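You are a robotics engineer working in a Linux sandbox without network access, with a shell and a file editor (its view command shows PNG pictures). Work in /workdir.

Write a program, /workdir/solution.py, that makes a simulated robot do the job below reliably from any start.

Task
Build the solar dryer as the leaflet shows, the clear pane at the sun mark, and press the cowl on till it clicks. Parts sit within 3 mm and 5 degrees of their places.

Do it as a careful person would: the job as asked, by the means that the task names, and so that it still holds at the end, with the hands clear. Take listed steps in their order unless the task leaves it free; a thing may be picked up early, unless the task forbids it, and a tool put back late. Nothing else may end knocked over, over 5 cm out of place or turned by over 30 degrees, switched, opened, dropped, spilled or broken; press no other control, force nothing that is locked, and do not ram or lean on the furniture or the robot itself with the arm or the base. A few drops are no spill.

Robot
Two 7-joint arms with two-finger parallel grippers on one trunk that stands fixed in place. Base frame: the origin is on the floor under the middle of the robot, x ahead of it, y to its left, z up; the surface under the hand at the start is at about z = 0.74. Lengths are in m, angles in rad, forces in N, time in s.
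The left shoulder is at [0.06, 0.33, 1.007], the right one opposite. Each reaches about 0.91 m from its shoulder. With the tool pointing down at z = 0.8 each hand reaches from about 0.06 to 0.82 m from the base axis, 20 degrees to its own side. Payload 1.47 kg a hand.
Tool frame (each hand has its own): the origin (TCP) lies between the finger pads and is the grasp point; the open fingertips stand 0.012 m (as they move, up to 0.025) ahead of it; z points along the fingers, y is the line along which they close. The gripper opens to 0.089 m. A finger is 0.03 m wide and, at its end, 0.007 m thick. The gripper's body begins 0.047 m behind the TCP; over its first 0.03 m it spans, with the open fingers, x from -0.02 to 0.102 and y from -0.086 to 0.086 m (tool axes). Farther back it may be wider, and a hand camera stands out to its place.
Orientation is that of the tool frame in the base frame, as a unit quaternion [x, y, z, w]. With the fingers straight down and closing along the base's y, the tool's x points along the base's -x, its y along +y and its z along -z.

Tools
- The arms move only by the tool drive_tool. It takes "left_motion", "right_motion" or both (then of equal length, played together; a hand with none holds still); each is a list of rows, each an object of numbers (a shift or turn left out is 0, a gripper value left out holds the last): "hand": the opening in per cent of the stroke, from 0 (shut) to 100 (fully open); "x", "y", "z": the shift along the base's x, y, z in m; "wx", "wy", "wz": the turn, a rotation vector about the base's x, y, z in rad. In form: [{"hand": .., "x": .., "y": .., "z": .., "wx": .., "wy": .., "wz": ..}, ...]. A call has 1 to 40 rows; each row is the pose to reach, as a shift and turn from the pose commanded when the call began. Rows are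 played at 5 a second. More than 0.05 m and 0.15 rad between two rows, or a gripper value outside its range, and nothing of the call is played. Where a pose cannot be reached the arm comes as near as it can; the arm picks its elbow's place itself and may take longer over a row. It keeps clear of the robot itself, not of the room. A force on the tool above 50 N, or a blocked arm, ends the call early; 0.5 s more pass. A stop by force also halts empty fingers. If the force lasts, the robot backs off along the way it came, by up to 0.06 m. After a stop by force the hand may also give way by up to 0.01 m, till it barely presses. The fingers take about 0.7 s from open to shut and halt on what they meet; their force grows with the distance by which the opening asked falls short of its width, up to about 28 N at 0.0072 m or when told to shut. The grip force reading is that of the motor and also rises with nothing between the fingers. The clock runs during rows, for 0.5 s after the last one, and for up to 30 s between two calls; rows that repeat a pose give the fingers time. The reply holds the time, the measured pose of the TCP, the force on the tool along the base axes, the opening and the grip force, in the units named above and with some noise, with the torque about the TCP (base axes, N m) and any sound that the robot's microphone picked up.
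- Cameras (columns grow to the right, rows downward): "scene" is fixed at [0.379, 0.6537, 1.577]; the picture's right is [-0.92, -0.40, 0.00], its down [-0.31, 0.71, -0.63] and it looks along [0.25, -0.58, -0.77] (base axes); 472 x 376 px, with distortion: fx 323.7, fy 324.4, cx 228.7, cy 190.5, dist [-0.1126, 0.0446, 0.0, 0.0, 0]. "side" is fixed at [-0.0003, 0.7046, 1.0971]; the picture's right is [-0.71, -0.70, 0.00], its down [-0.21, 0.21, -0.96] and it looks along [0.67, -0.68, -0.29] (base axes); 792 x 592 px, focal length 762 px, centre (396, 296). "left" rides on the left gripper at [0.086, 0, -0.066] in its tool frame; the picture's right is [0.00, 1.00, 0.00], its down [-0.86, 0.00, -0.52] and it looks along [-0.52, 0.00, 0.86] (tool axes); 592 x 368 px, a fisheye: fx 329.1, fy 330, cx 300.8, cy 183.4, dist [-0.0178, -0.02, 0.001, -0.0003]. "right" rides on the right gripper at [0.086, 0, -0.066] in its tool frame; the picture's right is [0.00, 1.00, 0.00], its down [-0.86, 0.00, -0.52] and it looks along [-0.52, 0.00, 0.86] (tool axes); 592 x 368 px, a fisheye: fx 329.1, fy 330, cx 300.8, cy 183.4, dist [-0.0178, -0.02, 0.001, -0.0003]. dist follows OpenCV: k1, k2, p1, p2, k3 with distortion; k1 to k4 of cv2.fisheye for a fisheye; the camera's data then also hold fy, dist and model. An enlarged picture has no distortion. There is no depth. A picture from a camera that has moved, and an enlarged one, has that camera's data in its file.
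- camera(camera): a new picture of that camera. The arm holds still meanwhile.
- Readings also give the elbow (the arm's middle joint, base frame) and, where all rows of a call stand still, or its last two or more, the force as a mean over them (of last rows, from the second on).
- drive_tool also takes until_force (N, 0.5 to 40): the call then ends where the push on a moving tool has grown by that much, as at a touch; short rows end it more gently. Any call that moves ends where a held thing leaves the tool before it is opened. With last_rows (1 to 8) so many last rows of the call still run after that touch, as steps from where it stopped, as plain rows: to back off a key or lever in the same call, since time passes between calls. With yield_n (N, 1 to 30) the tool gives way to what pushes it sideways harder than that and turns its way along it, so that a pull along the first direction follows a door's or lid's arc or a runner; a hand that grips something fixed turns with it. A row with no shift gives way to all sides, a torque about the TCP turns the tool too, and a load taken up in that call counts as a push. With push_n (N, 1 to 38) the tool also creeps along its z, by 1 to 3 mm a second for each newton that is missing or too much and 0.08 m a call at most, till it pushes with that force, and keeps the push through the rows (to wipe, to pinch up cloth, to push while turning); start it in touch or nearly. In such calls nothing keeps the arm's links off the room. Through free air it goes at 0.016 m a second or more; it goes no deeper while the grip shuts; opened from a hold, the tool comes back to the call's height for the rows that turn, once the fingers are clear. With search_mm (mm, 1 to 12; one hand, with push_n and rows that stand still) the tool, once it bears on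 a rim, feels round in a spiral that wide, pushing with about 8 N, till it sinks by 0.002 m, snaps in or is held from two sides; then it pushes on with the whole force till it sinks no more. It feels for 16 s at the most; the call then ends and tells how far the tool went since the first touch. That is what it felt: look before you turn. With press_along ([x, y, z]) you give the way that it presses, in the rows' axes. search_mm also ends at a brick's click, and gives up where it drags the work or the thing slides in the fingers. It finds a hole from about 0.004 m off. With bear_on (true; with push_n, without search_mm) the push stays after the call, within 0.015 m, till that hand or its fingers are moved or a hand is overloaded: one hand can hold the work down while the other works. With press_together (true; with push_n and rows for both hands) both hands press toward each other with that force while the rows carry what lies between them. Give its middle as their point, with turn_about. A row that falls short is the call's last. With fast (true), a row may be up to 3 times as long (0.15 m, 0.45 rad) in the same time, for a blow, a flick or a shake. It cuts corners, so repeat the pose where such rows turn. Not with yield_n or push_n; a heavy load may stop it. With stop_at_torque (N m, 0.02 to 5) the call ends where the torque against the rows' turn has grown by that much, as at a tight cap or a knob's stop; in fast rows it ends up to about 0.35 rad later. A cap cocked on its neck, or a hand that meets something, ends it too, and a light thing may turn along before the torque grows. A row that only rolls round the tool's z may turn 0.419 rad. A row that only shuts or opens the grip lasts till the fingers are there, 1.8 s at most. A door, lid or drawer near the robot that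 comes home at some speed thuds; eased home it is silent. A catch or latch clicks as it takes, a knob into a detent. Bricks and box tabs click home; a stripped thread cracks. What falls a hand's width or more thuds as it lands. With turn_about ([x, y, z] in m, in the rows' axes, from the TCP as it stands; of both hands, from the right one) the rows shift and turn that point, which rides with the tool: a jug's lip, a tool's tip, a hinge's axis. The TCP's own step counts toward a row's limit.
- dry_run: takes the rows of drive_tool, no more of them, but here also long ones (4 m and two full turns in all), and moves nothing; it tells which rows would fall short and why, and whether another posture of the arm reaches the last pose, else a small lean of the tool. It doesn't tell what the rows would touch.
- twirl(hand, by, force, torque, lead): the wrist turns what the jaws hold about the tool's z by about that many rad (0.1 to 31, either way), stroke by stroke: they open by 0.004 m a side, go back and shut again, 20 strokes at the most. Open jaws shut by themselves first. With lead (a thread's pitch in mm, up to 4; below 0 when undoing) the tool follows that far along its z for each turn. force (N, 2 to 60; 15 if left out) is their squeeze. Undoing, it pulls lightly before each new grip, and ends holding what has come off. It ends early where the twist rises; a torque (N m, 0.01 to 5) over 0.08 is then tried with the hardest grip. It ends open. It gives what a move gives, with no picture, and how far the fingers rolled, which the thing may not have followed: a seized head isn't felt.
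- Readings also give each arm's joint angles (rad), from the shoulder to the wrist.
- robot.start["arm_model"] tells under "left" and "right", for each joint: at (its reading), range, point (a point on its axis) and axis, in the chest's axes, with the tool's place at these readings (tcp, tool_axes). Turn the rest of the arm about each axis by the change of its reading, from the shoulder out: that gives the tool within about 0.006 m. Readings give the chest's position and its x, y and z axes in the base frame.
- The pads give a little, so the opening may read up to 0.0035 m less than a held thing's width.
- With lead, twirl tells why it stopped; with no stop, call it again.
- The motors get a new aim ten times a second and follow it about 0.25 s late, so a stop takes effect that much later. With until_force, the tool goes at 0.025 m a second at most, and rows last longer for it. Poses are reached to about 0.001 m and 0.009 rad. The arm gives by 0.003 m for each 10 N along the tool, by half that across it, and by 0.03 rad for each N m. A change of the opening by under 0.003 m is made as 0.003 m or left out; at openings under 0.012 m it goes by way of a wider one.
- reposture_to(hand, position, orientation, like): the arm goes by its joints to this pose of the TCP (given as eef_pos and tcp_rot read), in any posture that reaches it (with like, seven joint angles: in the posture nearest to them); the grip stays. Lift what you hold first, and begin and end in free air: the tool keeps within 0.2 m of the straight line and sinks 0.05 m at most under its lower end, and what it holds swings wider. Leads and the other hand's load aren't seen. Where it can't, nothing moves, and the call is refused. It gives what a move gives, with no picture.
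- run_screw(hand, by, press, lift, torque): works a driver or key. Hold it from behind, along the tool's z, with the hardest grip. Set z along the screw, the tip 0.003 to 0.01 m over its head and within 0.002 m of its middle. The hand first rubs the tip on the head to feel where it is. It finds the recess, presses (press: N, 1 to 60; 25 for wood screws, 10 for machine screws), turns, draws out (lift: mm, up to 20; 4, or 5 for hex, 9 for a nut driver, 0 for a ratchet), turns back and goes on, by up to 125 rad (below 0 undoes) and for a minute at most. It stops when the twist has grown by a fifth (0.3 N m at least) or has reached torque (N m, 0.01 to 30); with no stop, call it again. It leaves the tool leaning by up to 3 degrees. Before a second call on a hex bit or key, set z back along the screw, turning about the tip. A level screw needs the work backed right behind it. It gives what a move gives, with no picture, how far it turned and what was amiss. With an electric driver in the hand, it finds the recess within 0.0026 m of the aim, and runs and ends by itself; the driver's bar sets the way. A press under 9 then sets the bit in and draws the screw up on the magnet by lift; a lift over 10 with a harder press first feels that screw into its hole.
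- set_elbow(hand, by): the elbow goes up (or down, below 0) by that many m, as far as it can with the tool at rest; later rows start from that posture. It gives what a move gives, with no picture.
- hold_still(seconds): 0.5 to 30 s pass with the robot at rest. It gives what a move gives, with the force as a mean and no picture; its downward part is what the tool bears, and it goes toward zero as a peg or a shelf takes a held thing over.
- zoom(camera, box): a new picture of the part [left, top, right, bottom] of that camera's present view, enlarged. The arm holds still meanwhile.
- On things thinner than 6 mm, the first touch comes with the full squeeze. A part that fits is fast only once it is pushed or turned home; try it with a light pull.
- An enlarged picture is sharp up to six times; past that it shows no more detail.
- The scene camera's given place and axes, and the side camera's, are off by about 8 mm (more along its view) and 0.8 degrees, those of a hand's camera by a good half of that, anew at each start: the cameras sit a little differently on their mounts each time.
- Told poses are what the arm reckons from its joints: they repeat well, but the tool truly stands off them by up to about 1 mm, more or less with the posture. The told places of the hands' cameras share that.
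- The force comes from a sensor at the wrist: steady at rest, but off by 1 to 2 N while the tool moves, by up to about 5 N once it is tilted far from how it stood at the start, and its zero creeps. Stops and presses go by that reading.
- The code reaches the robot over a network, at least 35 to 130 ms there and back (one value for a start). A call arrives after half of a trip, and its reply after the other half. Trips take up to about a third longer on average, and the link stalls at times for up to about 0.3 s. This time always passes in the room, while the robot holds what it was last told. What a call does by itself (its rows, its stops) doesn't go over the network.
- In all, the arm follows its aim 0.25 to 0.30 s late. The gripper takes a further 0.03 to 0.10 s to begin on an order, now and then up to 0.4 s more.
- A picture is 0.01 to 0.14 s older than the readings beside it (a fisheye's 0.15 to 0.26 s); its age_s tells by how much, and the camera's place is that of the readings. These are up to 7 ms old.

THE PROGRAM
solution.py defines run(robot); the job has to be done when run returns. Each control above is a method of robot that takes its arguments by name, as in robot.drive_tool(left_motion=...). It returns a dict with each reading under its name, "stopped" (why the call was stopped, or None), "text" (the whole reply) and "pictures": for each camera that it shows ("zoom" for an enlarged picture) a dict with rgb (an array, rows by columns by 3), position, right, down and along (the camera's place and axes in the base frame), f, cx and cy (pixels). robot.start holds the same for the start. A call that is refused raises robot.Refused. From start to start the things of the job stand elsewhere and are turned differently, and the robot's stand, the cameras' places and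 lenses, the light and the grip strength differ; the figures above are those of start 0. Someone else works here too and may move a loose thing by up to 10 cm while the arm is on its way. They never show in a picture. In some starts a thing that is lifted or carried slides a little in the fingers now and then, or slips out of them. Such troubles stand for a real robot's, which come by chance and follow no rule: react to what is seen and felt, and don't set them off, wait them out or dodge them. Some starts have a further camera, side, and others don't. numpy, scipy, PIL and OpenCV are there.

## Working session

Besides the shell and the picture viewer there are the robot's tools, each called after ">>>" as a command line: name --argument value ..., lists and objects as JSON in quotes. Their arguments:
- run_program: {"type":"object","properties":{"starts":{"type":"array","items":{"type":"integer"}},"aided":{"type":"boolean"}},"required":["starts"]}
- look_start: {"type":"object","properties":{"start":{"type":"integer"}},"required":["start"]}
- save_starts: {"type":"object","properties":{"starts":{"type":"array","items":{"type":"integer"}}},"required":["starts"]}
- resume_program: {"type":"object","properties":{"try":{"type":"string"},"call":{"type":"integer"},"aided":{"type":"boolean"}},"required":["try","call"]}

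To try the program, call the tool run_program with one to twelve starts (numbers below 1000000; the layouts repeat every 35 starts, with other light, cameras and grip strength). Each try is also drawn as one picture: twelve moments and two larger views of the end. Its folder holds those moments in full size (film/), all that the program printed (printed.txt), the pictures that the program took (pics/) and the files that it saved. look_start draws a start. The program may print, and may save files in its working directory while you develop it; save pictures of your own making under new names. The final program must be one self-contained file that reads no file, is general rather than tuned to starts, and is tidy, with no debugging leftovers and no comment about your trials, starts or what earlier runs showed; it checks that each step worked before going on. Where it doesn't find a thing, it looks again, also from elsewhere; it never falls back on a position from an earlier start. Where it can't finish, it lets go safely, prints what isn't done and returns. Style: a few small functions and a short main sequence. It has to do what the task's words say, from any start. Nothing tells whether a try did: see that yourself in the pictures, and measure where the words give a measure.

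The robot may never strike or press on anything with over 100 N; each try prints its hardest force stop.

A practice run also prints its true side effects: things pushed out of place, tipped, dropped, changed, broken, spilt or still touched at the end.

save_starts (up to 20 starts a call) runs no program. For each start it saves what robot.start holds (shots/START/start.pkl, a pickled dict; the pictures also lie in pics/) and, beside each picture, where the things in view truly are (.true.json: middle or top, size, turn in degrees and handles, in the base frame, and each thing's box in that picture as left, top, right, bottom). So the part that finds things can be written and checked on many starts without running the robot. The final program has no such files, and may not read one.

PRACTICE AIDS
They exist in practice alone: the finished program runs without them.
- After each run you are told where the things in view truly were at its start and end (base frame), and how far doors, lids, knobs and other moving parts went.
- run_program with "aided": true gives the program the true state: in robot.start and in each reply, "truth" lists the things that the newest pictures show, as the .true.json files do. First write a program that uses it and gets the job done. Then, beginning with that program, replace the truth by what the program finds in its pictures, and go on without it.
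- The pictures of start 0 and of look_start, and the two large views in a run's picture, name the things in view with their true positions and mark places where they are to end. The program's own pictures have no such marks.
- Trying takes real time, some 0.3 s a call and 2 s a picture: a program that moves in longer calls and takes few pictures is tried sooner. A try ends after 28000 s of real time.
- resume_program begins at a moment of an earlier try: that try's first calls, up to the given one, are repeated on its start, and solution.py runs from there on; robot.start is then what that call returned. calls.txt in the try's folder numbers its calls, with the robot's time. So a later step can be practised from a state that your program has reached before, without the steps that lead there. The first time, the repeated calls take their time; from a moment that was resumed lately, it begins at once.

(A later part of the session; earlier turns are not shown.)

```bash
cd /workdir; cat src/1_core.py src/2_parts.py
```

```text
"""Builds the solar dryer in the order of its leaflet, guided by the two hand cameras and by touch."""
import contextlib
import functools
import itertools
import time
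from types import SimpleNamespace

import cv2
import numpy as np
from scipy.ndimage import map_coordinates
from scipy.optimize import least_squares
from scipy.spatial import ConvexHull
from scipy.spatial.transform import Rotation

TABLE = 0.74
MM = 0.001
STROKE = 0.089
UP = np.array([0.0, 0.0, 1.0])


class Trouble(Exception):
    """A step did not work."""


# ---------------------------------------------------------------- poses (4 x 4 matrices)

def pose(p=(0, 0, 0), w=(0, 0, 0)):
    T = np.eye(4)
    T[:3, :3] = cv2.Rodrigues(np.array(w, float))[0]
    T[:3, 3] = p
    return T


def flat(x=0.0, y=0.0, z=0.0, yaw=0.0):
    return pose((x, y, z), (0, 0, np.radians(yaw)))


def tool(p, heading, tilt):
    """Fingers down, tilted toward the heading (degrees), with the camera on the upper side."""
    return flat(*p, heading) @ pose(w=(0, -np.radians(tilt), 0)) @ np.diag([1.0, -1, -1, 1])


def shifted(T, d):
    return pose(d) @ T


def raised(T, by):
    return shifted(T, UP * by)


def backed(T, by):
    """A tool pose taken back from a grip: as steeply upward as the fingers can slide off."""
    way = UP - T[:3, 1] * T[2, 1]
    return shifted(T, by * way / np.linalg.norm(way))


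def inv(T):
    return np.linalg.inv(T)


def apply(T, points):
    return np.asarray(points, float) @ T[:3, :3].T + T[:3, 3]


def turn_between(A, B):
    return Rotation.from_matrix(B[:3, :3] @ A[:3, :3].T).as_rotvec()


def turned(point, degrees):
    """A turn by this rotation vector about the point."""
    return pose(point, np.radians(degrees)) @ pose(-np.array(point))


def between(A, B, part):
    T = pose(w=turn_between(A, B) * part) @ A
    T[:3, 3] = A[:3, 3] + (B[:3, 3] - A[:3, 3]) * part
    return T


def angle(A, B):
    return np.degrees(np.linalg.norm(turn_between(A, B)))


def yaw_of(T):
    return np.degrees(np.arctan2(T[1, 0], T[0, 0]))


def heading_of(T):
    """The yaw that a tool has when it is swung down the shortest way."""
    return np.degrees(np.arctan2(T[1, 0] + T[0, 1], T[0, 0] - T[1, 1]))


def lean_of(T):
    return np.degrees(np.arccos(np.clip(T[2, 2], -1, 1)))


def distance(A, B):
    return np.linalg.norm(A[:3, 3] - B[:3, 3])


def wrapped(degrees, period=360):
    return (degrees + period / 2) % period - period / 2


# ---------------------------------------------------------------- pictures

class View:
    """A hand camera's picture, with the lens and the place that it was taken from."""

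    def __init__(self, picture, arm):
        self.lens, self.arm = picture, arm
        self.image = np.asarray(picture["rgb"], np.float32)
        self.told = pose(picture["position"])
        axes = np.array([picture["right"], picture["down"], picture["along"]]).T
        self.told[:3, :3] = Rotation.from_matrix(axes).as_matrix()
        self.hands = []

    @property
    def eye(self):
        return self.told @ self.arm.eye_error

    def project(self, points, eye=None):
        eye, lens = self.eye if eye is None else eye, self.lens
        c = (points - eye[:3, 3]) @ eye[:3, :3]
        xy = c[..., :2] / np.maximum(c[..., 2:], 1e-3)
        if lens.get("model") == "fisheye":
            r = np.linalg.norm(xy, axis=-1, keepdims=True) + 1e-9
            a = np.minimum(np.arctan(r), 1.3)
            xy = xy / r * a * np.polyval([*lens["dist"][3::-1], 1], a * a)
        return xy * [lens["f"], lens.get("fy", lens["f"])] + [lens["cx"] - 0.5, lens["cy"] - 0.5]

    def inside(self, uv, border=3):
        return ((uv > border) & (uv < np.array(self.image.shape[1::-1]) - 1 - border)).all(-1)

    def paint(self, canvas, points, value):
        """Fills what a convex body covers in the picture."""
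        if apply(inv(self.eye), points)[:, 2].min() > 0.01:
            cv2.fillConvexPoly(canvas, cv2.convexHull(self.project(points).astype(np.int32)), value)

    def sample(self, uv, image=None):
        uv = uv.astype(np.float32)
        return cv2.remap(self.image if image is None else image, uv[..., 0], uv[..., 1], cv2.INTER_LINEAR,
                         borderMode=cv2.BORDER_REPLICATE)


# ---------------------------------------------------------------- shapes (given in mm, kept in m)

def span(size):
    return (-size, size) if np.isscalar(size) else size


def box(x, y, z):
    return np.array(list(itertools.product(span(x), span(y), span(z))), float)


def drum(radius, z, x=0, y=0):
    return np.vstack([ring(radius, level, x, y, 12)[:, :3] for level in z])


def line(a, b, pitch=5):
    """Points along an edge, each with the edge's direction."""
    a, b = np.array(a, float), np.array(b, float)
    length = np.linalg.norm(b - a)
    count = int(np.clip(length / pitch, 2, 16))
    parts = (np.arange(count)[:, None] + 0.75) / (count + 0.5)
    return np.hstack([a + (b - a) * parts, np.tile((b - a) / length, (count, 1))])


def path(corners, z, pitch=5):
    return np.vstack([line((*a, z), (*b, z), pitch) for a, b in zip(corners, corners[1:])])


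def outline(x, y, z):
    (x0, x1), (y0, y1) = span(x), span(y)
    return path([(x0, y0), (x1, y0), (x1, y1), (x0, y1), (x0, y0)], z)


def uprights(x, y, z):
    return np.vstack([line((a, b, z[0]), (a, b, z[1])) for a in span(x) for b in span(y)])


def wire(x, y, z):
    return np.vstack([outline(x, y, z[0]), outline(x, y, z[1]), uprights(x, y, z)])


def ring(radius, z, x=0, y=0, count=32, arc=(0, 360)):
    a = np.radians(np.linspace(*arc, count, endpoint=False))
    return np.c_[x + radius * np.cos(a), y + radius * np.sin(a), z + 0 * a, -np.sin(a), np.cos(a), 0 * a]


def patch(x, y, z, count=4):
    return np.array(list(itertools.product(np.linspace(*span(x), count), np.linspace(*span(y), count), [z])))


class Solid:
    """A convex body: its tint, the planes that bound it and points along its edges."""

    def __init__(self, corners, tint):
        corners, self.tint = np.asarray(corners) * MM, tint
        hull = ConvexHull(corners)
        self.planes = np.unique(hull.equations.round(6), axis=0)
        pairs = {tuple(sorted(pair)) for face in hull.simplices for pair in itertools.combinations(face, 2)}
        self.points = np.unique(np.vstack([
            np.linspace(corners[a], corners[b], 2 + int(np.linalg.norm(corners[a] - corners[b]) / 0.01))
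            for a, b in pairs]).round(6), axis=0)

    def heights(self, points):
        return points @ self.planes[:, :3].T + self.planes[:, 3]

    def hides(self, points, eye, grown):
        a, b = self.heights(points) - grown, self.heights(eye) - grown
        part = a / (a - b + 1e-12)
        enters, leaves = np.where(a > 0, part, 0).max(1), np.where(b > 0, part, 1).min(1)
        return (enters < leaves) & ~((a > 0) & (b > 0)).any(1)


class Shape:
    """A kind of thing: its solids (the first `clear` hide nothing), edges, round walls and patches of colour.

    It is the same in `ways` turns about its upright (0: in all); in `alike` turns only its marks tell them apart.
    The tints are those of the first solid and of the others."""

    def __init__(self, name, solids, edges=(), drums=(), colours=(), tints=("plain",), ways=1, alike=1, marks=(),
                 clear=0):
        self.name, self.drums, self.ways, self.alike = name, np.array(drums, float) * MM, ways, alike
        self.solids = [Solid(corners, tints[-1 if k else 0]) for k, corners in enumerate(solids)]
        self.opaque, self.middle = self.solids[clear:], np.mean(solids[0], axis=0) * MM
        self.points = np.vstack([solid.points for solid in self.solids])
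        self.corners = box(*zip(self.points.min(0), self.points.max(0)))
        self.height, self.radius = self.points[:, 2].max(), np.linalg.norm(self.points, axis=1).max()
        self.edges = np.vstack([np.zeros((0, 6)), *edges, *marks]) * [MM, MM, MM, 1, 1, 1]
        self.colours = [(colour, points[:, :3] * MM) for colour, points in colours]
        self.marks = Shape(name, solids, marks) if marks else None

    def edges_from(self, eye):
        """The edges, with the outlines that the round walls have for this eye."""
        edges = [self.edges]
        for (radius, *heights), sign in itertools.product(self.drums, (1, -1)):
            a = np.arctan2(eye[1], eye[0]) + sign * np.arccos(min(1, radius / np.hypot(*eye[:2])))
            edges.append(line(*[(radius * np.cos(a), radius * np.sin(a), z) for z in heights], 0.002))
        return np.vstack(edges)


CORNERS = [(-85, -65), (85, -65), (85, 65), (-85, 65)]
SUN, DIAL_HOLE = (0, -79), (60, -30)
SOCKETS = [((x - 12.55, x + 12.55), (y - 12.55, y + 12.55)) for x, y in CORNERS]
BASE = Shape(
    "base", [box(110, 90, (0, 22)), box(70, 58, (21, 22.3)), box(51, 29.6, (22, 26))],
    [wire(110, 90, (0, 22)), outline(70, 58, 22.6), *[outline(x, y, 22) for x, y in SOCKETS]],
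    tints=("wood", "plain"), alike=2, marks=[ring(5.5, 22.2, *SUN, 24)],
    colours=[("wood", outline(103, 84, 22)), ("wood", outline(78, 66, 22)), ("dark", outline(63, 51, 22)),
             ("dark", patch(40, 30, 22)), ("!wood", outline(120, 100, 22))])
STONE = Shape(
    "stone", [box(45, 24, (0, 22))], [wire(44.7, 23.8, (0.8, 21.2))], ways=2,
    colours=[("speckled", patch(41, 20, 22, 5)), ("!speckled", outline(53, 32, 22))])
GROOVES = [line((x, y, 20), (x, y, 154), 12) for x, y in ((12, -2.8), (12, 2.8), (-2.8, 12), (2.8, 12))]
NOTCH = [(12, -2.8), (6, -2.8), (6, 2.8), (12, 2.8)]
POST = Shape(
    "post", [box(12, 12, (0, 154)), drum(3.6, (154, 166))],
    [path([(12, -2.8), (12, -12), (-12, -12), (-12, 12), (-2.8, 12)], 154), path([(12, 2.8), (12, 12), (2.8, 12)], 154),
     uprights(12, 12, (0, 154)), outline(12, 12, 0), *GROOVES], [(3.9, 154, 163)],
    tints=("wood",), alike=4, marks=[path(NOTCH, 154, 1.3), path([(y, x) for x, y in NOTCH], 154, 1.3)],
    colours=[("wood", patch(7, 7, 154, 3)), ("wood", patch(7, 7, 84, 3))])
RUNNERS = (43.5, 88)
WALL = Shape(
    "runner wall", [box(58, 2, (0, 136)), *[box(51, (2, 22), (z - 7.5, z)) for z in RUNNERS],
                    *[box(51, (2, 11.7), (z, z + 8)) for z in RUNNERS]],
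    [wire(58, 2, (0, 136)), *[line((-42, y, z + dz), (42, y, z + dz), 10) for z in RUNNERS
                              for y, dz in ((22, 0), (22, -7.5), (11.7, 0), (11.7, 8), (2, 8))]],
    colours=[("white", line((-52, 0, 136), (52, 0, 136)))], tints=("plain", "wood"))
PANEL = Shape(
    "black panel", [box(78, 2, (0, 136))], [wire(78, 2, (0, 136))], ways=2,
    colours=[("dark", line((-72, 0, 130), (72, 0, 130)))])
PANE = Shape(
    "clear pane", [box(78, 2, (0, 136)), box(72, 2.3, (122, 136))],
    [wire(72, 2.3, (122, 136)), wire(78, 2, (0, 136))[::2]], ways=2, clear=1,
    colours=[("yellow", line((-68, 0, 130), (68, 0, 130)))], tints=("yellow",))
SIEVE = Shape(
    "sieve", [box(71.7, 56.2, (0, 3)), *[box(71.7, y, (0, 18)) for y in ((-56.2, -46.2), (46.2, 56.2))],
              *[box(x, 56.2, (0, 18)) for x in ((-71.7, -61.7), (61.7, 71.7))]],
    [wire(71.7, 56.2, (0, 18)), outline(61.7, 46.2, 18)], ways=2, tints=("plain", "wood"),
    colours=[("wood", outline(66.7, 51.2, 18)), ("grey", outline(50, 35, 18)), ("green", outline(84, 68, 18))])
ROOF = Shape(
    "roof", [box(110, 90, (0, 6)), drum(23, (6, 26))],
    [wire(110, 90, (0, 6)), ring(22.4, 26), ring(18.5, 26), *[ring(5.3, 6, x, y, 12) for x, y in CORNERS]],
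    [(23, 6, 26)],
    [("red", outline(103, 83, 6)), ("red", outline(45, 45, 6)), ("!red", outline(118, 98, 6)),
     ("!red", ring(20, 26))], tints=("red",), alike=2, marks=[ring(8, 6.3, *DIAL_HOLE, 24)])
PIPE = Shape(
    "pipe", [drum(17, (0, 70))], [ring(17, 0), ring(17, 70), ring(13.5, 70)], [(17, 0, 70)], ways=0,
    colours=[*[("black", ring(11, z, count=8)) for z in (10, 40, 70)], ("green", ring(27, 70)), ("green", ring(27, 10))])
COWL = Shape(
    "cowl", [np.vstack([drum(25, (22.5, 30.5)), [0, 0, 41]]), drum(21, (0, 22.5))],
    [ring(25, 30.5, count=64), ring(25, 22.5), ring(21, 0)], [(25, 22.5, 30.5), (21, 0, 11)], ways=0,
    colours=[("grey", ring(8, 36)), ("grey", ring(21, 31)), ("!grey", ring(31, 28))])
THERMOMETER = Shape(
    "thermometer", [np.vstack([drum(19, (28, 39.3)), drum(16.8, [41])]), drum(2.5, (0, 28))],
    [ring(16.8, 41), ring(2, 41, count=8), ring(19, 39.3), ring(19, 28.5)], [(19, 28.5, 39.3), (2.5, 3, 28)],
    [("white", ring(6.5, 41)), ("!green", ring(15, 41)), ("!grey", ring(23.5, 39)), ("green", ring(28, 30))],
    alike=72, marks=[*[ring(radius, 41, arc=(-25, 210)) for radius in (10.7, 14)],
                     *[line(*[ring(r, 41, arc=(a, a))[0, :3] for r in (11, 13.7)], 0.6) for a in (-30, 50, 130, 210)]])
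ROUND = (PIPE, COWL, THERMOMETER)
STAND = Shape(
    "stand", [box(105, 25, (0, 18))], [wire(105, 25, (0, 18))], tints=("wood",),
    colours=[("wood", outline(99, 19, 18)), ("green", outline(118, 38, 18))])
RACK = Shape(
    "rack", [box(54, 96, (0, 22))], [wire(54, 96, (0, 22))], tints=("wood",),
    colours=[("wood", patch(46, 88, 22, 6)), ("!wood", outline(66, 122, 22))])
STAND_SLOTS = [(POST, flat(x * MM, 0, 0.006)) for x in (-82.5, -27.5, 27.5, 82.5)]
RACK_SLOTS = [(shape, flat(0, y * MM, 0.006, yaw) @ pose(w=(np.radians(lean), 0, 0))) for shape, y, yaw, lean in (
    (WALL, -71.3, 180, -3.5), (PANE, -24, 0, 1.4), (PANEL, 24, 0, 1.4), (WALL, 71.3, 0, -3.5))]


@functools.cache
def hand_shape(width):
    """The gripper at this opening, in its tool frame; its camera is left out of what hides things."""
    half = width / MM / 2
    tip = fingertip(width) / MM
    solids = [box((30, 110), 20, (-98, -62)), np.vstack([box(24, 52, (-46, -45)), box(38, 52, (-155, -90))]),
              box((-58, -33), 18, (-119, -80)), drum(42, (-270, -155))]
    for sign in ([1, 1, 1], [1, -1, 1]):
        solids += [box(16, (half, half + 7), (tip - 10, tip)) * sign,
                   box(16, (half, half + 14), (tip - 42, tip - 10)) * sign,
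                   np.vstack([box(12, (half, half + 20), (tip - 42, tip - 38)),
                              box(12, (20, 58 + 0.65 * half), (tip - 95, tip - 64))]) * sign]
    return Shape("hand", solids, clear=1)


def fingertip(width):
    """How far the fingertips stand ahead of the TCP."""
    return np.sqrt(0.055 ** 2 - (width / 2 - 0.0085) ** 2) - 0.0288


class Thing:
    """A shape at a pose. It goes along with its carrier, if it has one."""

    def __init__(self, shape, local=None, carrier=None):
        self.shape, self.carrier, self.local = shape, carrier, np.eye(4) if local is None else local
        self.origin = self.grip = self.width = None

    @property
    def pose(self):
        return self.carrier.pose @ self.local if self.carrier else self.local

    @pose.setter
    def pose(self, T):
        self.local = inv(self.carrier.pose) @ T if self.carrier else T

    @property
    def corners(self):
        return apply(self.pose, self.shape.corners)

    @property
    def middle(self):
        return apply(self.pose, self.shape.middle)

    @property
    def stands(self):
        """Whether it is upright on the table."""
        return lean_of(self.pose) < 3 and abs(self.pose[2, 3] - TABLE) < 0.003

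    @property
    def lost(self):
        return self.pose[2, 3] < TABLE / 2

    def attach(self, carrier):
        T, self.carrier = self.pose, carrier
        self.pose = T

    @property
    def root(self):
        return self.carrier.root if self.carrier else self

    def rides_on(self, other):
        return self is other or bool(self.carrier and self.carrier.rides_on(other))

    def hides(self, points, eye, grown):
        back = inv(self.pose)
        points, eye = apply(back, points), apply(back, eye)
        return np.any([solid.hides(points, eye, grown) for solid in self.shape.opaque], axis=0)

    def covers(self, points, margin):
        """Which of these points lie over or under the thing."""
        xy, corners = apply(inv(self.pose), points)[..., :2], self.shape.corners[:, :2]
        return ((xy > corners[0] - margin) & (xy < corners[-1] + margin)).all(-1)

    def gap_to(self, points, far=0.05):
        """About how near the nearest of these points is, up to `far`."""
        points, corners = apply(inv(self.pose), points), self.shape.corners
        points = points[((points > corners[0] - far) & (points < corners[-1] + far)).all(1)]
        return min(solid.heights(points).max(1).min(initial=far) for solid in self.shape.solids)

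    def gap(self, other):
        if self.shape.radius + other.shape.radius + 0.05 < distance(self.pose, other.pose):
            return 0.05
        return min(a.gap_to(apply(b.pose, b.shape.points)) for a, b in ((self, other), (other, self)))
```

```bash
cd /workdir; cat src/3_vision.py src/4_search.py src/5_arm.py
```

```text
# ---------------------------------------------------------------- fitting a shape to the edges in pictures

def edges_in_sight(things, scene, eye):
    """The edge points of these things that nothing hides from the eye, and their directions."""
    edges = [(thing.pose, thing.shape.edges_from(apply(inv(thing.pose), eye))) for thing in things]
    points = np.vstack([apply(T, e[:, :3]) for T, e in edges])
    directions = np.vstack([e[:, 3:] @ T[:3, :3].T for T, e in edges])
    rays = (points - eye) / np.linalg.norm(points - eye, axis=1, keepdims=True)
    seen = np.abs((rays * directions).sum(1)) < 0.99
    for thing in {*things, *scene}:
        seen[seen] = ~thing.hides(points[seen], eye, -0.0003 if thing in things else 0.001)
    return points[seen], directions[seen]


def edge_profiles(view, things, scene, about, reach):
    """For each edge point in the picture: how it moves with a twist, and the contrast across it.

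    Both are counted in pixels, or in steps of 0.4 mm where the pixels are finer than that."""
    points, directions = edges_in_sight(things, scene + view.hands, view.eye[:3, 3])
    uv = view.project(points)
    points, directions, uv = (a[view.inside(uv)] for a in (points, directions, uv))
    if not len(uv):
        return np.zeros((0, 6)), np.zeros((0, 4 * reach + 1))
    slope = np.stack([view.project(points + 1e-5 * axis) - uv for axis in np.eye(3)], -1) / 1e-5
    along = np.einsum("nij,nj->ni", slope, directions)
    along /= np.linalg.norm(along, axis=1, keepdims=True)
    across = along[:, ::-1] * [-1, 1]
    slope = np.einsum("ni,nij->nj", across, slope)
    unit = np.maximum(1, 0.0004 * np.linalg.norm(slope, axis=1, keepdims=True))
    along, across, slope = along * unit, across * unit, slope / unit
    moves = np.hstack([slope @ about[:3, :3], np.cross(points - about[:3, 3], slope) @ about[:3, :3]])
    steps = np.arange(-2 * reach - 2, 2 * reach + 3)[None, :, None] / 2
    strip = np.mean([view.sample((uv + k * along)[:, None] + steps * across[:, None]) for k in range(-3, 4)], axis=0)
    contrast = np.linalg.norm(strip[:, 4:] - strip[:, :-4], axis=2)
    return moves, contrast / (2 * np.median(contrast) + 3)


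def best_twist(moves, contrast, spread):
    """The twist within the spread that lays the most edge points on contrast."""
    random, reach = np.random.default_rng(0), contrast.shape[1] // 2
    strength = (contrast ** 2 / (contrast ** 2 + 4)).astype(np.float32)
    leaders, rows = np.zeros((1, 6)), np.arange(len(moves))
    for scale in (1, 0.2, 0.07):
        twists = leaders[random.integers(len(leaders), size=3000)] + random.uniform(-scale, scale, (3000, 6)) * spread
        twists[0] = leaders[0]
        shifts = 2 * twists @ moves.T
        blur = 1 + 2 * int(0.1 * scale * np.abs(moves * spread).sum(1).mean())
        columns = np.clip(np.rint(shifts).astype(int) + reach, 0, 2 * reach)
        score = cv2.dilate(strength, np.ones((1, blur)))[rows, columns].mean(1)
        leaders = twists[np.argsort(0.01 * ((twists / spread) ** 2).sum(1) - score)[:12]]
    return leaders[0]


def nearest_edges(contrast):
    """The offset (pixels) of the nearest clear edge in each profile, and whether there is one."""
    offsets = (np.arange(1, contrast.shape[1] - 1) - contrast.shape[1] // 2) / 2
    before, here, after = contrast[:, :-2], contrast[:, 1:-1], contrast[:, 2:]
    peaks = np.where((here >= before) & (here > after), np.minimum(here, 6), 0)
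    rows, best = np.arange(len(here)), np.argmax(peaks / (1 + (offsets / 1.5) ** 2), 1)
    a, b, c = before[rows, best], here[rows, best], after[rows, best]
    return offsets[best] + np.clip((a - c) / (a - 2 * b + c - 1e-9), -1, 1) / 4, peaks[rows, best] > 1.2


def all_profiles(views, things, scene, about, reach):
    return [np.vstack(part) for part in zip(*[edge_profiles(view, things, scene, about, reach) for view in views])]


def agreement(views, things, scene):
    """About the share of the edge points in sight that lie on an edge in the pictures."""
    offsets, clear = nearest_edges(all_profiles(views, things, scene, np.eye(4), 4)[1])
    return (clear / (1 + offsets ** 4)).sum() / (len(clear) + 10)


def fit(views, thing, scene, spread, about=None, riders=False):
    """Moves the thing onto its edges, by up to the spread (mm, degrees) along the axes of `about`."""
    things = [thing] + [t for t in scene if riders and t is not thing and t.rides_on(thing)]
    spread = np.r_[np.array(spread[:3]) * MM, np.radians(spread[3:])] + 1e-6
    about = thing.pose if about is None else about
    first, twist = inv(about) @ thing.pose, np.zeros(6)

    def profiles(reach):
        thing.pose = about @ pose(twist[:3], twist[3:]) @ first
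        return all_profiles(views, things, scene, about @ pose(twist[:3]), reach)

    widest = np.abs(profiles(1)[0] * spread).sum(1).max(initial=0)
    for scale in (1, 0.25):
        moves, contrast = profiles(int(np.clip(scale * widest, 3, 120)))
        if len(moves) < 12:
            return 0.0
        twist += best_twist(moves, contrast, spread * scale)
    for slack in (1.5, 1.0, 0.6, 0.5, 0.5):
        moves, contrast = profiles(4)
        offsets, clear = nearest_edges(contrast)
        weighted = moves.T * clear / (1 + (offsets / slack) ** 2) ** 2
        prior = 4 / spread ** 2
        twist += np.linalg.solve(weighted @ moves + np.diag(prior), weighted @ offsets - prior * twist)
    thing.pose = about @ pose(twist[:3], twist[3:]) @ first
    return agreement(views, things, scene)


def likeliest(thing, poses, score):
    """Tries the thing at each pose, and leaves it as it was when the score was highest. Returns that score."""
    tried = []
    for T in poses:
        thing.pose = T
        tried.append((score(), thing.pose))
    best, thing.pose = max(tried, key=lambda each: each[0])
    return best


def turn_right_way(views, thing, scene):
    """Turns a thing to the way round that its marks show, if they show it clearly."""
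    if not thing.shape.marks:
        return
    others = [other for other in scene if other is not thing]
    poses = [thing.pose @ flat(yaw=360 * k / thing.shape.alike) for k in range(thing.shape.alike)]
    scores = [agreement(views, [Thing(thing.shape.marks, T)], others) for T in poses]
    if max(scores) > 1.2 * scores[0] + 0.08:
        thing.pose = poses[np.argmax(scores)]


# ---------------------------------------------------------------- searching by colour

def ramp(x, zero, one):
    return np.clip((x - zero) / (one - zero), 0, 1)


def colour_maps(view):
    """How well each pixel fits each colour, judged against the green of the table, and whether a hand covers it."""
    logs = np.log(cv2.GaussianBlur(view.image, (0, 0), 0.7) + 4)
    soft = cv2.GaussianBlur(logs, (0, 0), 0.8)
    greenness = 2 * soft[..., 1] - soft[..., 0] - soft[..., 2]
    r, g, b = np.moveaxis(soft - np.median(soft[greenness > np.percentile(greenness, 85)], axis=0), -1, 0)
    light, r, b = (r + g + b) / 3, r - g, b - g
    grain = cv2.GaussianBlur(np.abs(logs - cv2.GaussianBlur(logs, (0, 0), 2.5)).mean(2), (0, 0), 2.5)
    green, plain = ramp(np.hypot(r, b), 0.17, 0.09), ramp(np.hypot(r - 0.18, b - 0.19), 0.18, 0.1)
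    maps = dict(green=green, grey=plain * ramp(light, -0.35, -0.1), white=plain * ramp(light, 0.25, 0.6),
                dark=plain * ramp(light, 0.0, -0.2), black=(1 - green) * ramp(light, -0.45, -0.7),
                speckled=plain * ramp(grain, 0.04, 0.09) * ramp(light, -0.5, -0.2),
                red=ramp(r, 0.55, 0.7) * ramp(b, -0.15, -0.05),
                wood=ramp(r - b, 0.15, 0.28) * ramp(r, 0.72, 0.6) * ramp(b, -0.65, -0.45),
                yellow=ramp(b, -0.35, -0.6), seen=np.ones_like(r))
    maps["plain"] = 1 - np.max([maps[colour] for colour in ("green", "red", "wood", "yellow")], axis=0)
    for hand in view.hands:
        for solid in hand.shape.opaque:
            view.paint(maps["seen"], apply(hand.pose, solid.points), 0)
    maps["seen"] = cv2.erode(maps["seen"], np.ones((9, 9)), borderValue=0)
    return maps


class Atlas:
    """Level cuts through what some pictures show of a part of the table."""
    CELL, RIM = 0.004, 44

    def __init__(self, views, x=(0.26, 1.02), y=(-0.76, 0.68)):
        self.views, self.maps, self.cuts = views, [colour_maps(view) for view in views], {}
        rim = self.RIM * self.CELL
        self.grid = np.stack(np.meshgrid(*[np.arange(a - rim, b + rim, self.CELL) for a, b in (x, y)], [TABLE],
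                                         indexing="ij"), -1)[:, :, 0].astype(np.float32)

    def samples(self, colour, height):
        level = round(height / self.CELL)
        if level not in self.cuts:
            self.cuts[level] = [view.project(self.grid + UP * level * self.CELL).astype(np.float32)
                                for view in self.views]
        return np.array([view.sample(uv, maps[colour])
                         for view, uv, maps in zip(self.views, self.cuts[level], self.maps)])

    def layer(self, colour, height):
        """The mean fit of a colour ("!" for its absence) over the pictures that see each cell at this height."""
        if colour[0] == "!":
            return 1 - self.layer(colour[1:], height)
        seen = self.samples("seen", height)
        return ((self.samples(colour, height) * seen).sum(0) + 0.025) / (seen.sum(0) + 0.05)

    def scores(self, thing, scene):
        """How well the colours of the thing and its riders fit at each cell, and the best turn there."""
        riders = [rider for rider in {thing, *scene} if rider.rides_on(thing)]
        roofs = [rider for rider in riders if rider.shape is ROOF]
        marks = [(colour, apply(inv(thing.pose) @ rider.pose, points))
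                 for rider in roofs or riders for colour, points in rider.shape.colours]
        rows, columns = np.array(self.grid.shape[:2]) - 2 * self.RIM
        yaws = np.arange(0, 180 if len(marks) == len(thing.shape.colours) else 360, 4)
        yaws = yaws[:1] if thing.shape in ROUND else yaws
        logs = np.zeros((len(yaws), rows, columns), np.float32)
        for colour, points in marks:
            layer = self.layer(colour, points[:, 2].mean())
            for total, yaw in zip(logs, yaws):
                cells = np.rint(apply(flat(yaw=yaw), points[::1 + len(points) // 33])[:, :2] / self.CELL).astype(int)
                total += np.log(sum(layer[i:i + rows, j:j + columns] for i, j in cells + self.RIM) / len(cells) + 0.02)
        return np.exp(logs.max(0) / len(marks)), yaws[logs.argmax(0)]

    def search(self, thing, scene, count):
        """The best few places for the thing that no other thing takes up, each with its score."""
        scores, yaws = self.scores(thing, scene)
        places, found = self.grid[self.RIM:-self.RIM, self.RIM:-self.RIM], []
        for other in scene:
            if not other.rides_on(thing) and not other.carrier:
                scores[other.covers(places, 0.0)] = 0
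        for _ in range(count):
            cell = np.unravel_index(scores.argmax(), scores.shape)
            found.append((scores[cell], flat(*places[cell], yaws[cell])))
            scores[np.linalg.norm(places - places[cell], axis=-1) < 0.03] = 0
        return found

    def ground(self, scene):
        """Which cells are table, and how high the strange things on them may be."""
        def bare(height):
            return (self.samples("green", height) * self.samples("seen", height)).max(0) > 0.5

        def opened(mask, size):
            return cv2.morphologyEx(mask.astype(np.uint8), cv2.MORPH_OPEN, np.ones((size, size)))

        cloth = opened(bare(0), 9)
        table = cv2.fillConvexPoly(0 * cloth, cv2.convexHull(cv2.findNonZero(cloth)), 1)
        strange = cv2.erode(table, np.ones((7, 7))) & ~bare(0)
        for thing in scene:
            strange[thing.covers(self.grid, 0.02)] = 0
        strange, heights = opened(strange, 5), np.zeros(table.shape, np.float32)
        for height in np.arange(0.02, 0.29, 0.02):
            heights[strange > 0] = height
            strange = opened(strange & ~bare(height), 3)
        return table > 0, cv2.dilate(heights, np.ones((5, 5)))

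    def cells(self, points):
        index = np.rint((points[:, :2] - self.grid[0, 0, :2]) / self.CELL).astype(int)
        return tuple(np.clip(index, 0, np.array(self.grid.shape[:2]) - 1).T)


# ---------------------------------------------------------------- arms

class Arm:
    """One arm: its kinematics, its moves and its camera."""

    def __init__(self, robot, side):
        start = robot.start
        self.robot, self.side, self.reply = robot, side, start
        self.sign = 1 if side == "left" else -1
        model = start["arm_model"][side]
        chest = pose(start["chest position"])
        self.points = apply(chest, model["point"])
        self.axes = np.array(model["axis"]) / np.linalg.norm(model["axis"], axis=1, keepdims=True)
        self.angles, self.limits = np.array(model["at"]), np.array(model["range"])
        self.first = chest @ pose(model["tcp"], Rotation.from_matrix(np.array(model["tool_axes"]).T).as_rotvec())
        self.eye_error, self.postures = np.eye(4), {}
        self.lens_view = View(start["pictures"][side], self)
        self.mount = inv(self.first) @ self.lens_view.told
        self.aim, self.lag, self.home = self.pose, np.zeros(3), tool((0.35, 0.52 * self.sign, 1.15), 0, 25)

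    def reading(self, name):
        return np.array(self.reply[f"{self.side}_{name}"], float)

    @property
    def pose(self):
        return pose(self.reading("eef_pos"), Rotation.from_quat(self.reading("tcp_rot")).as_rotvec())

    @property
    def width(self):
        return float(self.reading("width"))

    @property
    def joints(self):
        return self.reading("joint angles")

    @property
    def load(self):
        return -self.reading("contact_force")[2]

    @property
    def root(self):
        return self

    def rides_on(self, other):
        return self is other

    def hand(self, T=None, width=None):
        width = np.clip(self.width if width is None else width, 0, STROKE)
        return Thing(hand_shape(round(width, 3)), self.pose if T is None else T)

    def heading_to(self, p):
        return np.degrees(np.arctan2(p[1] - self.points[0, 1], p[0] - self.points[0, 0]))

    def wrist_yaw(self, T):
        """The tool's heading, counted on from the arm's own without passing the wrist's stop."""
        heading = self.heading_to(T[:3, 3] - 0.247 * T[:3, 2])
        return heading + wrapped(heading_of(T) - heading)

    def forward(self, q):
        """The tool's pose and the joints' points and axes at these joint angles."""
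        T, points, axes = np.eye(4), [], []
        for point, axis, turn in zip(self.points, self.axes, q - self.angles):
            points.append(T[:3, :3] @ point + T[:3, 3])
            axes.append(T[:3, :3] @ axis)
            joint = pose(w=axis * turn)
            joint[:3, 3] = point - joint[:3, :3] @ point
            T = T @ joint
        return T @ self.first, np.array(points), np.array(axes)

    def limbs(self, q):
        """Points along the arm from the shoulder to the gripper's body."""
        T, points, axes = self.forward(q)
        joints = [*points[[0, 3, 5]], *(points[5] + np.outer([0.04, -0.04, 0], axes[5])), points[6],
                  T[:3, 3] - 0.16 * T[:3, 2]]
        return np.vstack([np.linspace(a, b, 9) for a, b in zip(joints, joints[1:])])

    def solve(self, T):
        wrist = T[:3, 3] - 0.247 * T[:3, 2]
        if not 0.25 < np.linalg.norm(wrist - self.points[0]) < 0.72 or wrist[0] + self.sign * wrist[1] < 0.1:
            return None
        heading = self.heading_to(wrist)
        q = np.radians([-self.sign * heading, 10, 0, 95, 0, 65, self.sign * (self.wrist_yaw(T) - heading)])
        free = [0, 1, 3, 4, 5, 6]
        for _ in range(20):
            now, points, axes = self.forward(q)
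            error = np.r_[T[:3, 3] - now[:3, 3], turn_between(now, T)]
            if np.abs(error).max() < 1e-3:
                play = np.minimum(q - self.limits[:, 0], self.limits[:, 1] - q).min()
                return q if play > 0.25 and q[3] > 0.68 and q[5] > 0.25 else None
            jacobian = np.hstack([np.cross(axes, now[:3, 3] - points), axes]).T
            step = np.linalg.lstsq(jacobian[:, free], error, rcond=1e-3)[0]
            q[free] += step * min(1, 0.5 / np.abs(step).max())
        return None

    def posture(self, T):
        """Joint angles that reach T with the elbow up and with some play left, or None."""
        key = (T.round(3) + 0.0).tobytes()
        if key not in self.postures:
            self.postures[key] = self.solve(T)
        return self.postures[key]

    def strain(self, *poses):
        """How awkward the worst of these poses is; infinite if one is out of reach."""
        worst = 0.0
        for T in poses:
            q = self.posture(T)
            if q is None:
                return np.inf
            worst = max(worst, 3 * max(0, 1.15 - q[3]) ** 2 + 3 * max(0, q[3] - 2.5) ** 2
                        + 3 * max(0, 0.65 - q[5]) ** 2 + max(0, abs(q[6]) - 1.8) ** 2 / 2)
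        return worst

    def move(self, T=None, width=None, step=0.04, force=None, rest=0, **options):
        """Goes straight to T, or till it feels the force. Returns whether it got there."""
        start, T = self.aim, self.aim if T is None else T
        shift, turn = T[:3, 3] - start[:3, 3], turn_between(start, T)
        count = int(max(1, np.ceil(np.linalg.norm(shift) / step), np.ceil(np.linalg.norm(turn) / 0.13)))
        if count + rest > 40:
            return (self.move(between(start, T, 0.5), width, step, force, 0, **options)
                    and self.move(T, width, step, force, rest, **options))
        rows = [dict(zip(("x", "y", "z", "wx", "wy", "wz"), (np.r_[shift, turn] * min(1, k / count)).tolist()))
                for k in range(1, count + rest + 1)]
        if width is not None:
            rows = [dict(row, hand=float(np.clip(100 * width / STROKE, 0, 100))) for row in rows]
        if force is not None:
            options["until_force"] = force
        self.reply = self.robot.drive_tool(**{f"{self.side}_motion": rows}, **options)
        self.aim = T
        if self.reply["stopped"] and shift.any():
            self.aim = between(start, T, (self.pose[:3, 3] + self.lag - start[:3, 3]) @ shift / (shift @ shift))
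        astray = distance(self.aim, self.pose) > 0.008 or angle(self.aim, self.pose) > 3
        if astray:
            self.aim = self.pose
        return not (self.reply["stopped"] or astray)

    def push(self, force):
        """Pushes along the tool with this force. Returns whether something clicked."""
        self.reply = self.robot.drive_tool(**{f"{self.side}_motion": [{"z": 0.0}] * 10}, push_n=force, yield_n=2)
        self.aim = self.pose
        return "click" in self.reply["text"] or "snap" in self.reply["text"]

    def settle(self):
        self.reply = self.robot.hold_still(seconds=0.5)

    def follow(self, T, **options):
        """As move, but makes up for the lag that steer has found."""
        return self.move(shifted(T, self.lag), **options)

    def steer(self, T, point, **options):
        """Goes to T and corrects till this point of the tool frame is where it should be."""
        for _ in range(4):
            if not self.follow(T, **options):
                return False
            miss = apply(T, point) - apply(self.pose, point)
            self.lag = np.clip(self.lag + 0.8 * miss, -0.003, 0.003)
            if np.linalg.norm(miss[:2]) < 0.0003:
                break
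        return True

    def swing(self, T):
        """Goes to T through free air by the joints, which also brings the elbow back up."""
        q, self.lag = self.posture(T), np.zeros(3)
        if q is None:
            return False
        try:
            self.reply = self.robot.reposture_to(hand=self.side, position=T[:3, 3].tolist(), like=q.tolist(),
                                                 orientation=Rotation.from_matrix(T[:3, :3]).as_quat().tolist())
        except self.robot.Refused:
            return False
        self.aim = T if distance(T, self.pose) < 0.003 else self.pose
        return self.aim is T

    def picture(self, points=None):
        """A picture of the whole view, or one enlarged on these points, once the arm has come to rest."""
        time.sleep(0.3)
        if points is None:
            return View(self.robot.camera(camera=self.side)["pictures"][self.side], self)
        size = np.array(self.lens_view.image.shape[1::-1])
        uv = np.clip(self.lens_view.project(points, self.pose @ self.mount @ self.eye_error), 0, size)
        middle, half = (uv.max(0) + uv.min(0)) / 2, np.maximum(np.ptp(uv, axis=0) / 2 + 12, 55)
        frame = np.r_[np.maximum(middle - half, 0), np.minimum(middle + half, size)].round().astype(int)
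        return View(self.robot.zoom(camera=self.side, box=frame.tolist())["pictures"]["zoom"], self)
```

```bash
cd /workdir; cat src/6_bench.py src/6_fallen.py
```

```text
# ---------------------------------------------------------------- what is where

class Bench:
    """The two arms and what is known of the table."""

    def __init__(self, robot):
        self.arms, self.things = [Arm(robot, "left"), Arm(robot, "right")], []
        self.atlas = self.table = self.heights = None
        self.asides = itertools.cycle((0, 0.03, 0.06))

    def other(self, arm):
        return self.arms[arm is self.arms[0]]

    def nearest_arm(self, thing):
        return self.arms[int(thing.middle[1] < 0)]

    def all(self, shape):
        return [thing for thing in self.things if thing.shape is shape]

    @property
    def base(self):
        return self.all(BASE)[0]

    def look(self, arm, points=None):
        view = arm.picture(points)
        view.hands = [each.hand() for each in self.arms]
        return view

    def gap(self, thing, ignore=()):
        """How near a thing comes to the table, to the strange things and to the known ones."""
        points = apply(thing.pose, thing.shape.points)
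        heights = self.heights[self.atlas.cells(points)]
        over = points[:, 2] - TABLE - heights
        gaps = [thing.gap(other) for other in self.things if other not in ignore]
        return min(*gaps, over[heights > 0].min(initial=0.05), 0.05 if over.min() > -0.002 else over.min())

    def arm_gap(self, arm, q, others=None):
        """How near the arm's links come to any thing and to the other arm, on the safe side: it picks its own elbow."""
        limbs, other = arm.limbs(q), self.other(arm)
        others = other.limbs(other.joints) if others is None else others
        over = (limbs[:, 2] - TABLE - self.heights[self.atlas.cells(limbs)]).min()
        return min(np.linalg.norm(limbs[:, None] - others, axis=2).min() - 0.14,
                   0.6 * (min(over, *[thing.gap_to(limbs, 0.13) for thing in self.things]) - 0.047))


ON_TABLE, ROUGHLY = (6, 6, 0, 0, 0, 5), (14, 14, 0, 0, 0, 9)
STATIONS = ((-0.1, 0, 0.26, 0, 35), (-0.12, 0.1, 0.29, -10, 40), (-0.03, 0.06, 0.28, -70, 31),
            (-0.02, 0, 0.28, 0, 15), (-0.03, -0.06, 0.28, 70, 31), (-0.12, -0.1, 0.29, 10, 40))


def level(T):
    return flat(T[0, 3], T[1, 3], TABLE, yaw_of(T))


def spot(bench, atlas, thing, count=3):
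    """Puts the thing, with its riders, at the likeliest of the places that the atlas offers. Returns the score."""
    found = []
    for colour_score, T in atlas.search(thing, bench.things, count):
        thing.pose = T
        found.append((colour_score * fit(atlas.views, thing, bench.things, ROUGHLY, riders=True), thing.pose))
    score, thing.pose = max(found, key=lambda each: each[0])
    return score


def survey(bench):
    """Pictures of the whole table from both hands, each time from somewhat different places."""
    views, aside = [], next(bench.asides)
    for arm in bench.arms:
        park(bench, bench.other(arm))
        for x, y, tilt in ((0.45, 0.12, 35), (0.58, 0.3, 48), (0.45, 0.45, 35)):
            fly(bench, arm, tool((x + aside, (y - 2 * aside) * arm.sign, 1.15), 0, tilt))
            views.append(bench.look(arm))
        park(bench, arm)
    return views


def take_stock(bench, views):
    """Finds every part, and what else stands on the table."""
    bench.atlas = Atlas(views)
    for shape, slots in ((ROOF, ()), (RACK, RACK_SLOTS), (STAND, STAND_SLOTS), (SIEVE, ()), (SIEVE, ()),
                         (STONE, ()), (COWL, ()), (PIPE, ()), (THERMOMETER, ())):
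        thing = Thing(shape)
        bench.things += [thing, *[Thing(part, local, thing) for part, local in slots]]
        spot(bench, bench.atlas, thing)
    bench.table, bench.heights = bench.atlas.ground(bench.things)


def look_around(bench, arm, middle, points, stations):
    """Enlarged pictures of these points, from stations about the middle."""
    park(bench, bench.other(arm))
    for x, y, z, turn, tilt in stations:
        poses = [flat(*middle, arm.heading_to(middle)) @ tool((x - back, y, z + up), turn, tilt)
                 for up in (0, 0.05, 0.1) for back in (*np.arange(0, 0.2, 0.02), -0.04, -0.08)]
        for T in poses:
            if arm.strain(T) < 1 and (bench.heights is None or bench.gap(arm.hand(T, STROKE)) > 0.03):
                fly(bench, arm, T)
                yield bench.look(arm, points)
                break


def calibrate(bench, arm):
    """Finds how the arm's camera sits on its mount, from the base seen from several sides."""
    base, first, seen = bench.base, bench.base.pose, []
    for view in look_around(bench, arm, first[:3, 3], apply(first, BASE.corners * 1.15), STATIONS):
        fit([view], base, bench.things, (20, 20, 12, 0.5, 0.5, 4))
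        if fit([view], base, bench.things, (3, 3, 3, 2, 2, 1)) > 0.55:
            seen.append((view, view.project(base.corners)))
        base.pose = first
    park(bench, arm)
    if len(seen) < 4:
        return False

    def misses(x):
        corners = apply(first @ flat(x[6], x[7], 0, x[8]), BASE.corners)
        return np.concatenate([x[:6] * 100] + [(view.project(corners, view.told @ pose(x[:3], x[3:6])) - uv).ravel()
                                               for view, uv in seen])

    x = least_squares(misses, np.zeros(9), loss="soft_l1", x_scale="jac").x
    arm.eye_error, base.pose = pose(x[:3], x[3:6]), first @ flat(x[6], x[7], 0, x[8])
    turn_right_way([view for view, _ in seen], base, bench.things)
    return True


def get_bearings(bench):
    """Finds the base, calibrates both cameras on it, and finds the parts."""
    bench.things = [Thing(BASE)]
    for _ in range(3):
        views = survey(bench)
        if spot(bench, Atlas(views), bench.base) > 0.2 and all(calibrate(bench, arm) for arm in bench.arms):
            return take_stock(bench, views)
    raise Trouble("the base was not found")


def spot_again(bench, atlas, thing):
    """Finds an upright thing anew, and keeps it turned as before where its colours don't tell. Returns the score."""
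    last, step = yaw_of(thing.pose), 1 if thing.shape in ROUND else 180
    score = spot(bench, atlas, thing, count=2)
    thing.pose = thing.pose @ flat(yaw=step * round((last - yaw_of(thing.pose)) / step))
    return score


def sight(bench, arm, thing):
    """Looks for the thing around its last known place, from where the arm is. Returns whether it is there."""
    root, last = thing.root, thing.root.pose
    built = root is bench.base and any(other.carrier is root for other in bench.things)
    if (built or not root.stands) and inspect(bench, arm, thing, 0.4):
        return True
    if root.stands:
        root.pose = last
        spot_again(bench, Atlas([bench.look(arm)], *[(c - 0.13, c + 0.13) for c in last[:2, 3]]), root)
        if inspect(bench, arm, thing):
            return True
    root.pose = last
    return False


def inspect(bench, arm, thing, enough=0.28):
    """Measures the thing's pose in an enlarged picture. Returns whether it is there."""
    root = thing.root
    views = [bench.look(arm, np.vstack([thing.corners + d for d in ([0.008, 0.008, 0], [-0.008, -0.008, 0])]))]
    score = fit(views, root, bench.things, ON_TABLE, flat(*root.middle, yaw_of(root.pose)), riders=True)
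    for rider in bench.all(POST) if thing.shape is POST else [thing]:
        if rider.rides_on(root):
            turn_right_way(views, rider, bench.things)
    if thing is not root:
        return fit(views, thing, bench.things, (3, 2, 0.5, 1.5, 0.5, 1.5)) > enough
    if thing.shape.marks:
        return fit(views, thing, bench.things, (2, 2, 0, 0, 0, 4), flat(*root.middle), riders=True) > enough
    return score > enough


# ---------------------------------------------------------------- finding a part that may lie in any way

VOXEL = 0.008
SPACE = np.stack(np.meshgrid(np.arange(0.26, 1.02, VOXEL), np.arange(-0.76, 0.68, VOXEL),
                             np.arange(TABLE, TABLE + 0.25, VOXEL), indexing="ij"), -1).astype(np.float32)


def unexplained(bench, view, others, tint):
    """How well each pixel fits the tint, and less so where something known shows it. Also which pixels count."""
    maps, expected = colour_maps(view), np.ones(view.image.shape[:2], np.float32)
    view.paint(expected, bench.atlas.grid[bench.table], 0)
    for other in sorted(others, key=lambda other: other.middle[2]):
        for solid in other.shape.opaque:
            view.paint(expected, apply(other.pose, solid.points), float(solid.tint == tint))
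    tall = bench.heights > 0.07
    uv = view.project(np.linspace(0, 1, 40)[:, None, None] * bench.heights[tall, None] * UP + bench.atlas.grid[tall])
    expected[tuple(uv[view.inside(uv, 0)].astype(int).T[::-1])] = 1
    return maps[tint] * (1 - 0.65 * cv2.dilate(expected, np.ones((5, 5)))), maps["seen"]


def traces(bench, views, others, tint):
    """How much each voxel over the table looks as if something new of this tint were there."""
    columns, logs, seen = SPACE.reshape(-1, *SPACE.shape[2:]), -1.0, 0.5
    for view in views:
        uv = view.project(columns)
        fits, counts = (view.sample(uv, image) for image in unexplained(bench, view, others, tint))
        logs, seen = logs + counts * np.log(fits + 0.1), seen + counts
    volume = np.exp(logs / seen) * bench.table[bench.atlas.cells(columns[:, 0])][:, None]
    for other in others:
        near = np.linalg.norm(columns[:, 0, :2] - other.pose[:2, 3], axis=1) < other.shape.radius
        points = apply(inv(other.pose), columns[near])
        inside = np.any([solid.heights(points).max(-1) < -0.003 for solid in other.shape.solids], axis=0)
        volume[near] = np.where(inside, -0.3, volume[near])
    return volume.reshape(SPACE.shape[:3])


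def hunt(bench, views, thing, count=1500):
    """Lets many copies of the thing settle into the traces. Returns the best poses that lie apart, with scores."""
    random, shape = np.random.default_rng(0), thing.shape
    others, bodies = [other for other in bench.things if other is not thing], []
    for tint in {solid.tint for solid in shape.opaque}:
        points = np.vstack([0.85 * solid.points + 0.15 * solid.points.mean(0)
                            for solid in shape.opaque if solid.tint == tint])
        bodies.append((traces(bench, views, others, tint), random.permutation(points)[:60] - shape.middle))

    def score(turns, middles):
        fits = []
        for volume, points in bodies:
            placed = np.einsum("nij,kj->ink", turns.as_matrix(), points) + (middles - SPACE[0, 0, 0]).T[..., None]
            fits.append(map_coordinates(volume, placed / VOXEL, order=1, mode="grid-constant", cval=-0.3).mean(1))
        return np.prod(np.maximum(fits, 0), axis=0) ** (1 / len(fits))

    volume, points = bodies[0]
    weights = np.maximum(volume.ravel(), 0) ** 6
    turns = Rotation.from_euler("xz", np.c_[90 * random.integers(4, size=count), 360 * random.random(count)], True)
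    middles = (random.choice(SPACE.reshape(-1, 3), count, p=weights / weights.sum())
               - turns.apply(random.choice(points, count)))
    scores = score(turns, middles)
    for scale in np.geomspace(1, 0.1, 80):
        new_turns = Rotation.from_rotvec(scale * random.normal(size=(count, 3)) * [0.2, 0.2, 0.4]) * turns
        new_middles = middles + scale * random.normal(size=(count, 3)) * [0.02, 0.02, 0.01]
        new_scores = score(new_turns, new_middles)
        better = new_scores - 3 * new_middles[:, 2] > scores - 3 * middles[:, 2]
        turns[better], middles[better], scores[better] = new_turns[better], new_middles[better], new_scores[better]
    found = []
    for _ in range(5):
        best = scores.argmax()
        found.append((scores[best], pose(middles[best], turns[best].as_rotvec()) @ pose(-shape.middle)))
        scores[np.linalg.norm(middles - middles[best], axis=1) < 0.025] = 0
    return found


def ways_to_lie(shape, T):
    """Poses that look much like T from afar."""
    middle, lean, yaw = apply(T, shape.middle), lean_of(T), np.degrees(np.arctan2(T[0, 2], -T[1, 2]))
    if shape in ROUND:
        ways = [(0, 0), (180, 0), (lean, yaw), *itertools.product((60, 90, 157), range(0, 360, 30))]
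    else:
        ways = [(lean, yaw)] * (shape is POST)
    poses = [flat(*middle, yaw) @ pose(w=(np.radians(lean), 0, 0)) @ pose(-shape.middle) for lean, yaw in ways]
    return poses if shape in ROUND else [T, *poses]


def fit_any_way(views, thing, scene, poses):
    """Fits the thing from each of the poses, and then turned over in the ways that look alike. Returns the score."""
    shape, reach = thing.shape, 20 if thing.shape is POST else 8

    def score(spread):
        return fit(views, thing, scene, spread, thing.pose @ pose(shape.middle)) - lean_of(thing.pose) / 8000

    best = likeliest(thing, poses, lambda: score((8, 8, reach, 9, 9, 9)))
    if shape not in ROUND:
        flips = [thing.pose @ turned(shape.middle, (over, 0, 0)) @ flat(yaw=turn)
                 for over in (0, 180) for turn in range(0, 360, 360 // max(2, shape.alike))]
        best = likeliest(thing, flips, lambda: score((3, 3, reach, 3, 3, 3)))
    turn_right_way(views, thing, scene)
    return best


def find_loose(bench, views, thing):
    """Finds a part wherever and however it lies. Returns whether it was found."""
    found = []
    for colour_score, T in hunt(bench, views, thing):
        thing.pose = T
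        found.append((colour_score * fit(views, thing, bench.things, (8,) * 6, pose(thing.middle)), thing.pose))
    poses = [T for _, T in sorted(found, key=lambda each: -each[0])]
    for _ in range(3):
        thing.pose = poses[0]
        near = [np.linalg.norm(apply(T, thing.shape.middle) - thing.middle) < thing.shape.radius / 2 for T in poses]
        arm, points = bench.nearest_arm(thing), thing.middle + box(1, 1, 0.2) * (0.6 * thing.shape.radius + 0.02)
        views = list(look_around(bench, arm, thing.middle, points, STATIONS[2:5]))
        starts = [way for T in itertools.compress(poses, near) for way in ways_to_lie(thing.shape, T)]
        if fit_any_way(views, thing, bench.things, starts) > 0.36:
            thing.pose = level(thing.pose) if thing.stands else thing.pose
            return True
        poses = list(itertools.compress(poses, np.logical_not(near)))
        if not poses:
            break
    thing.pose = flat()
    return False
```

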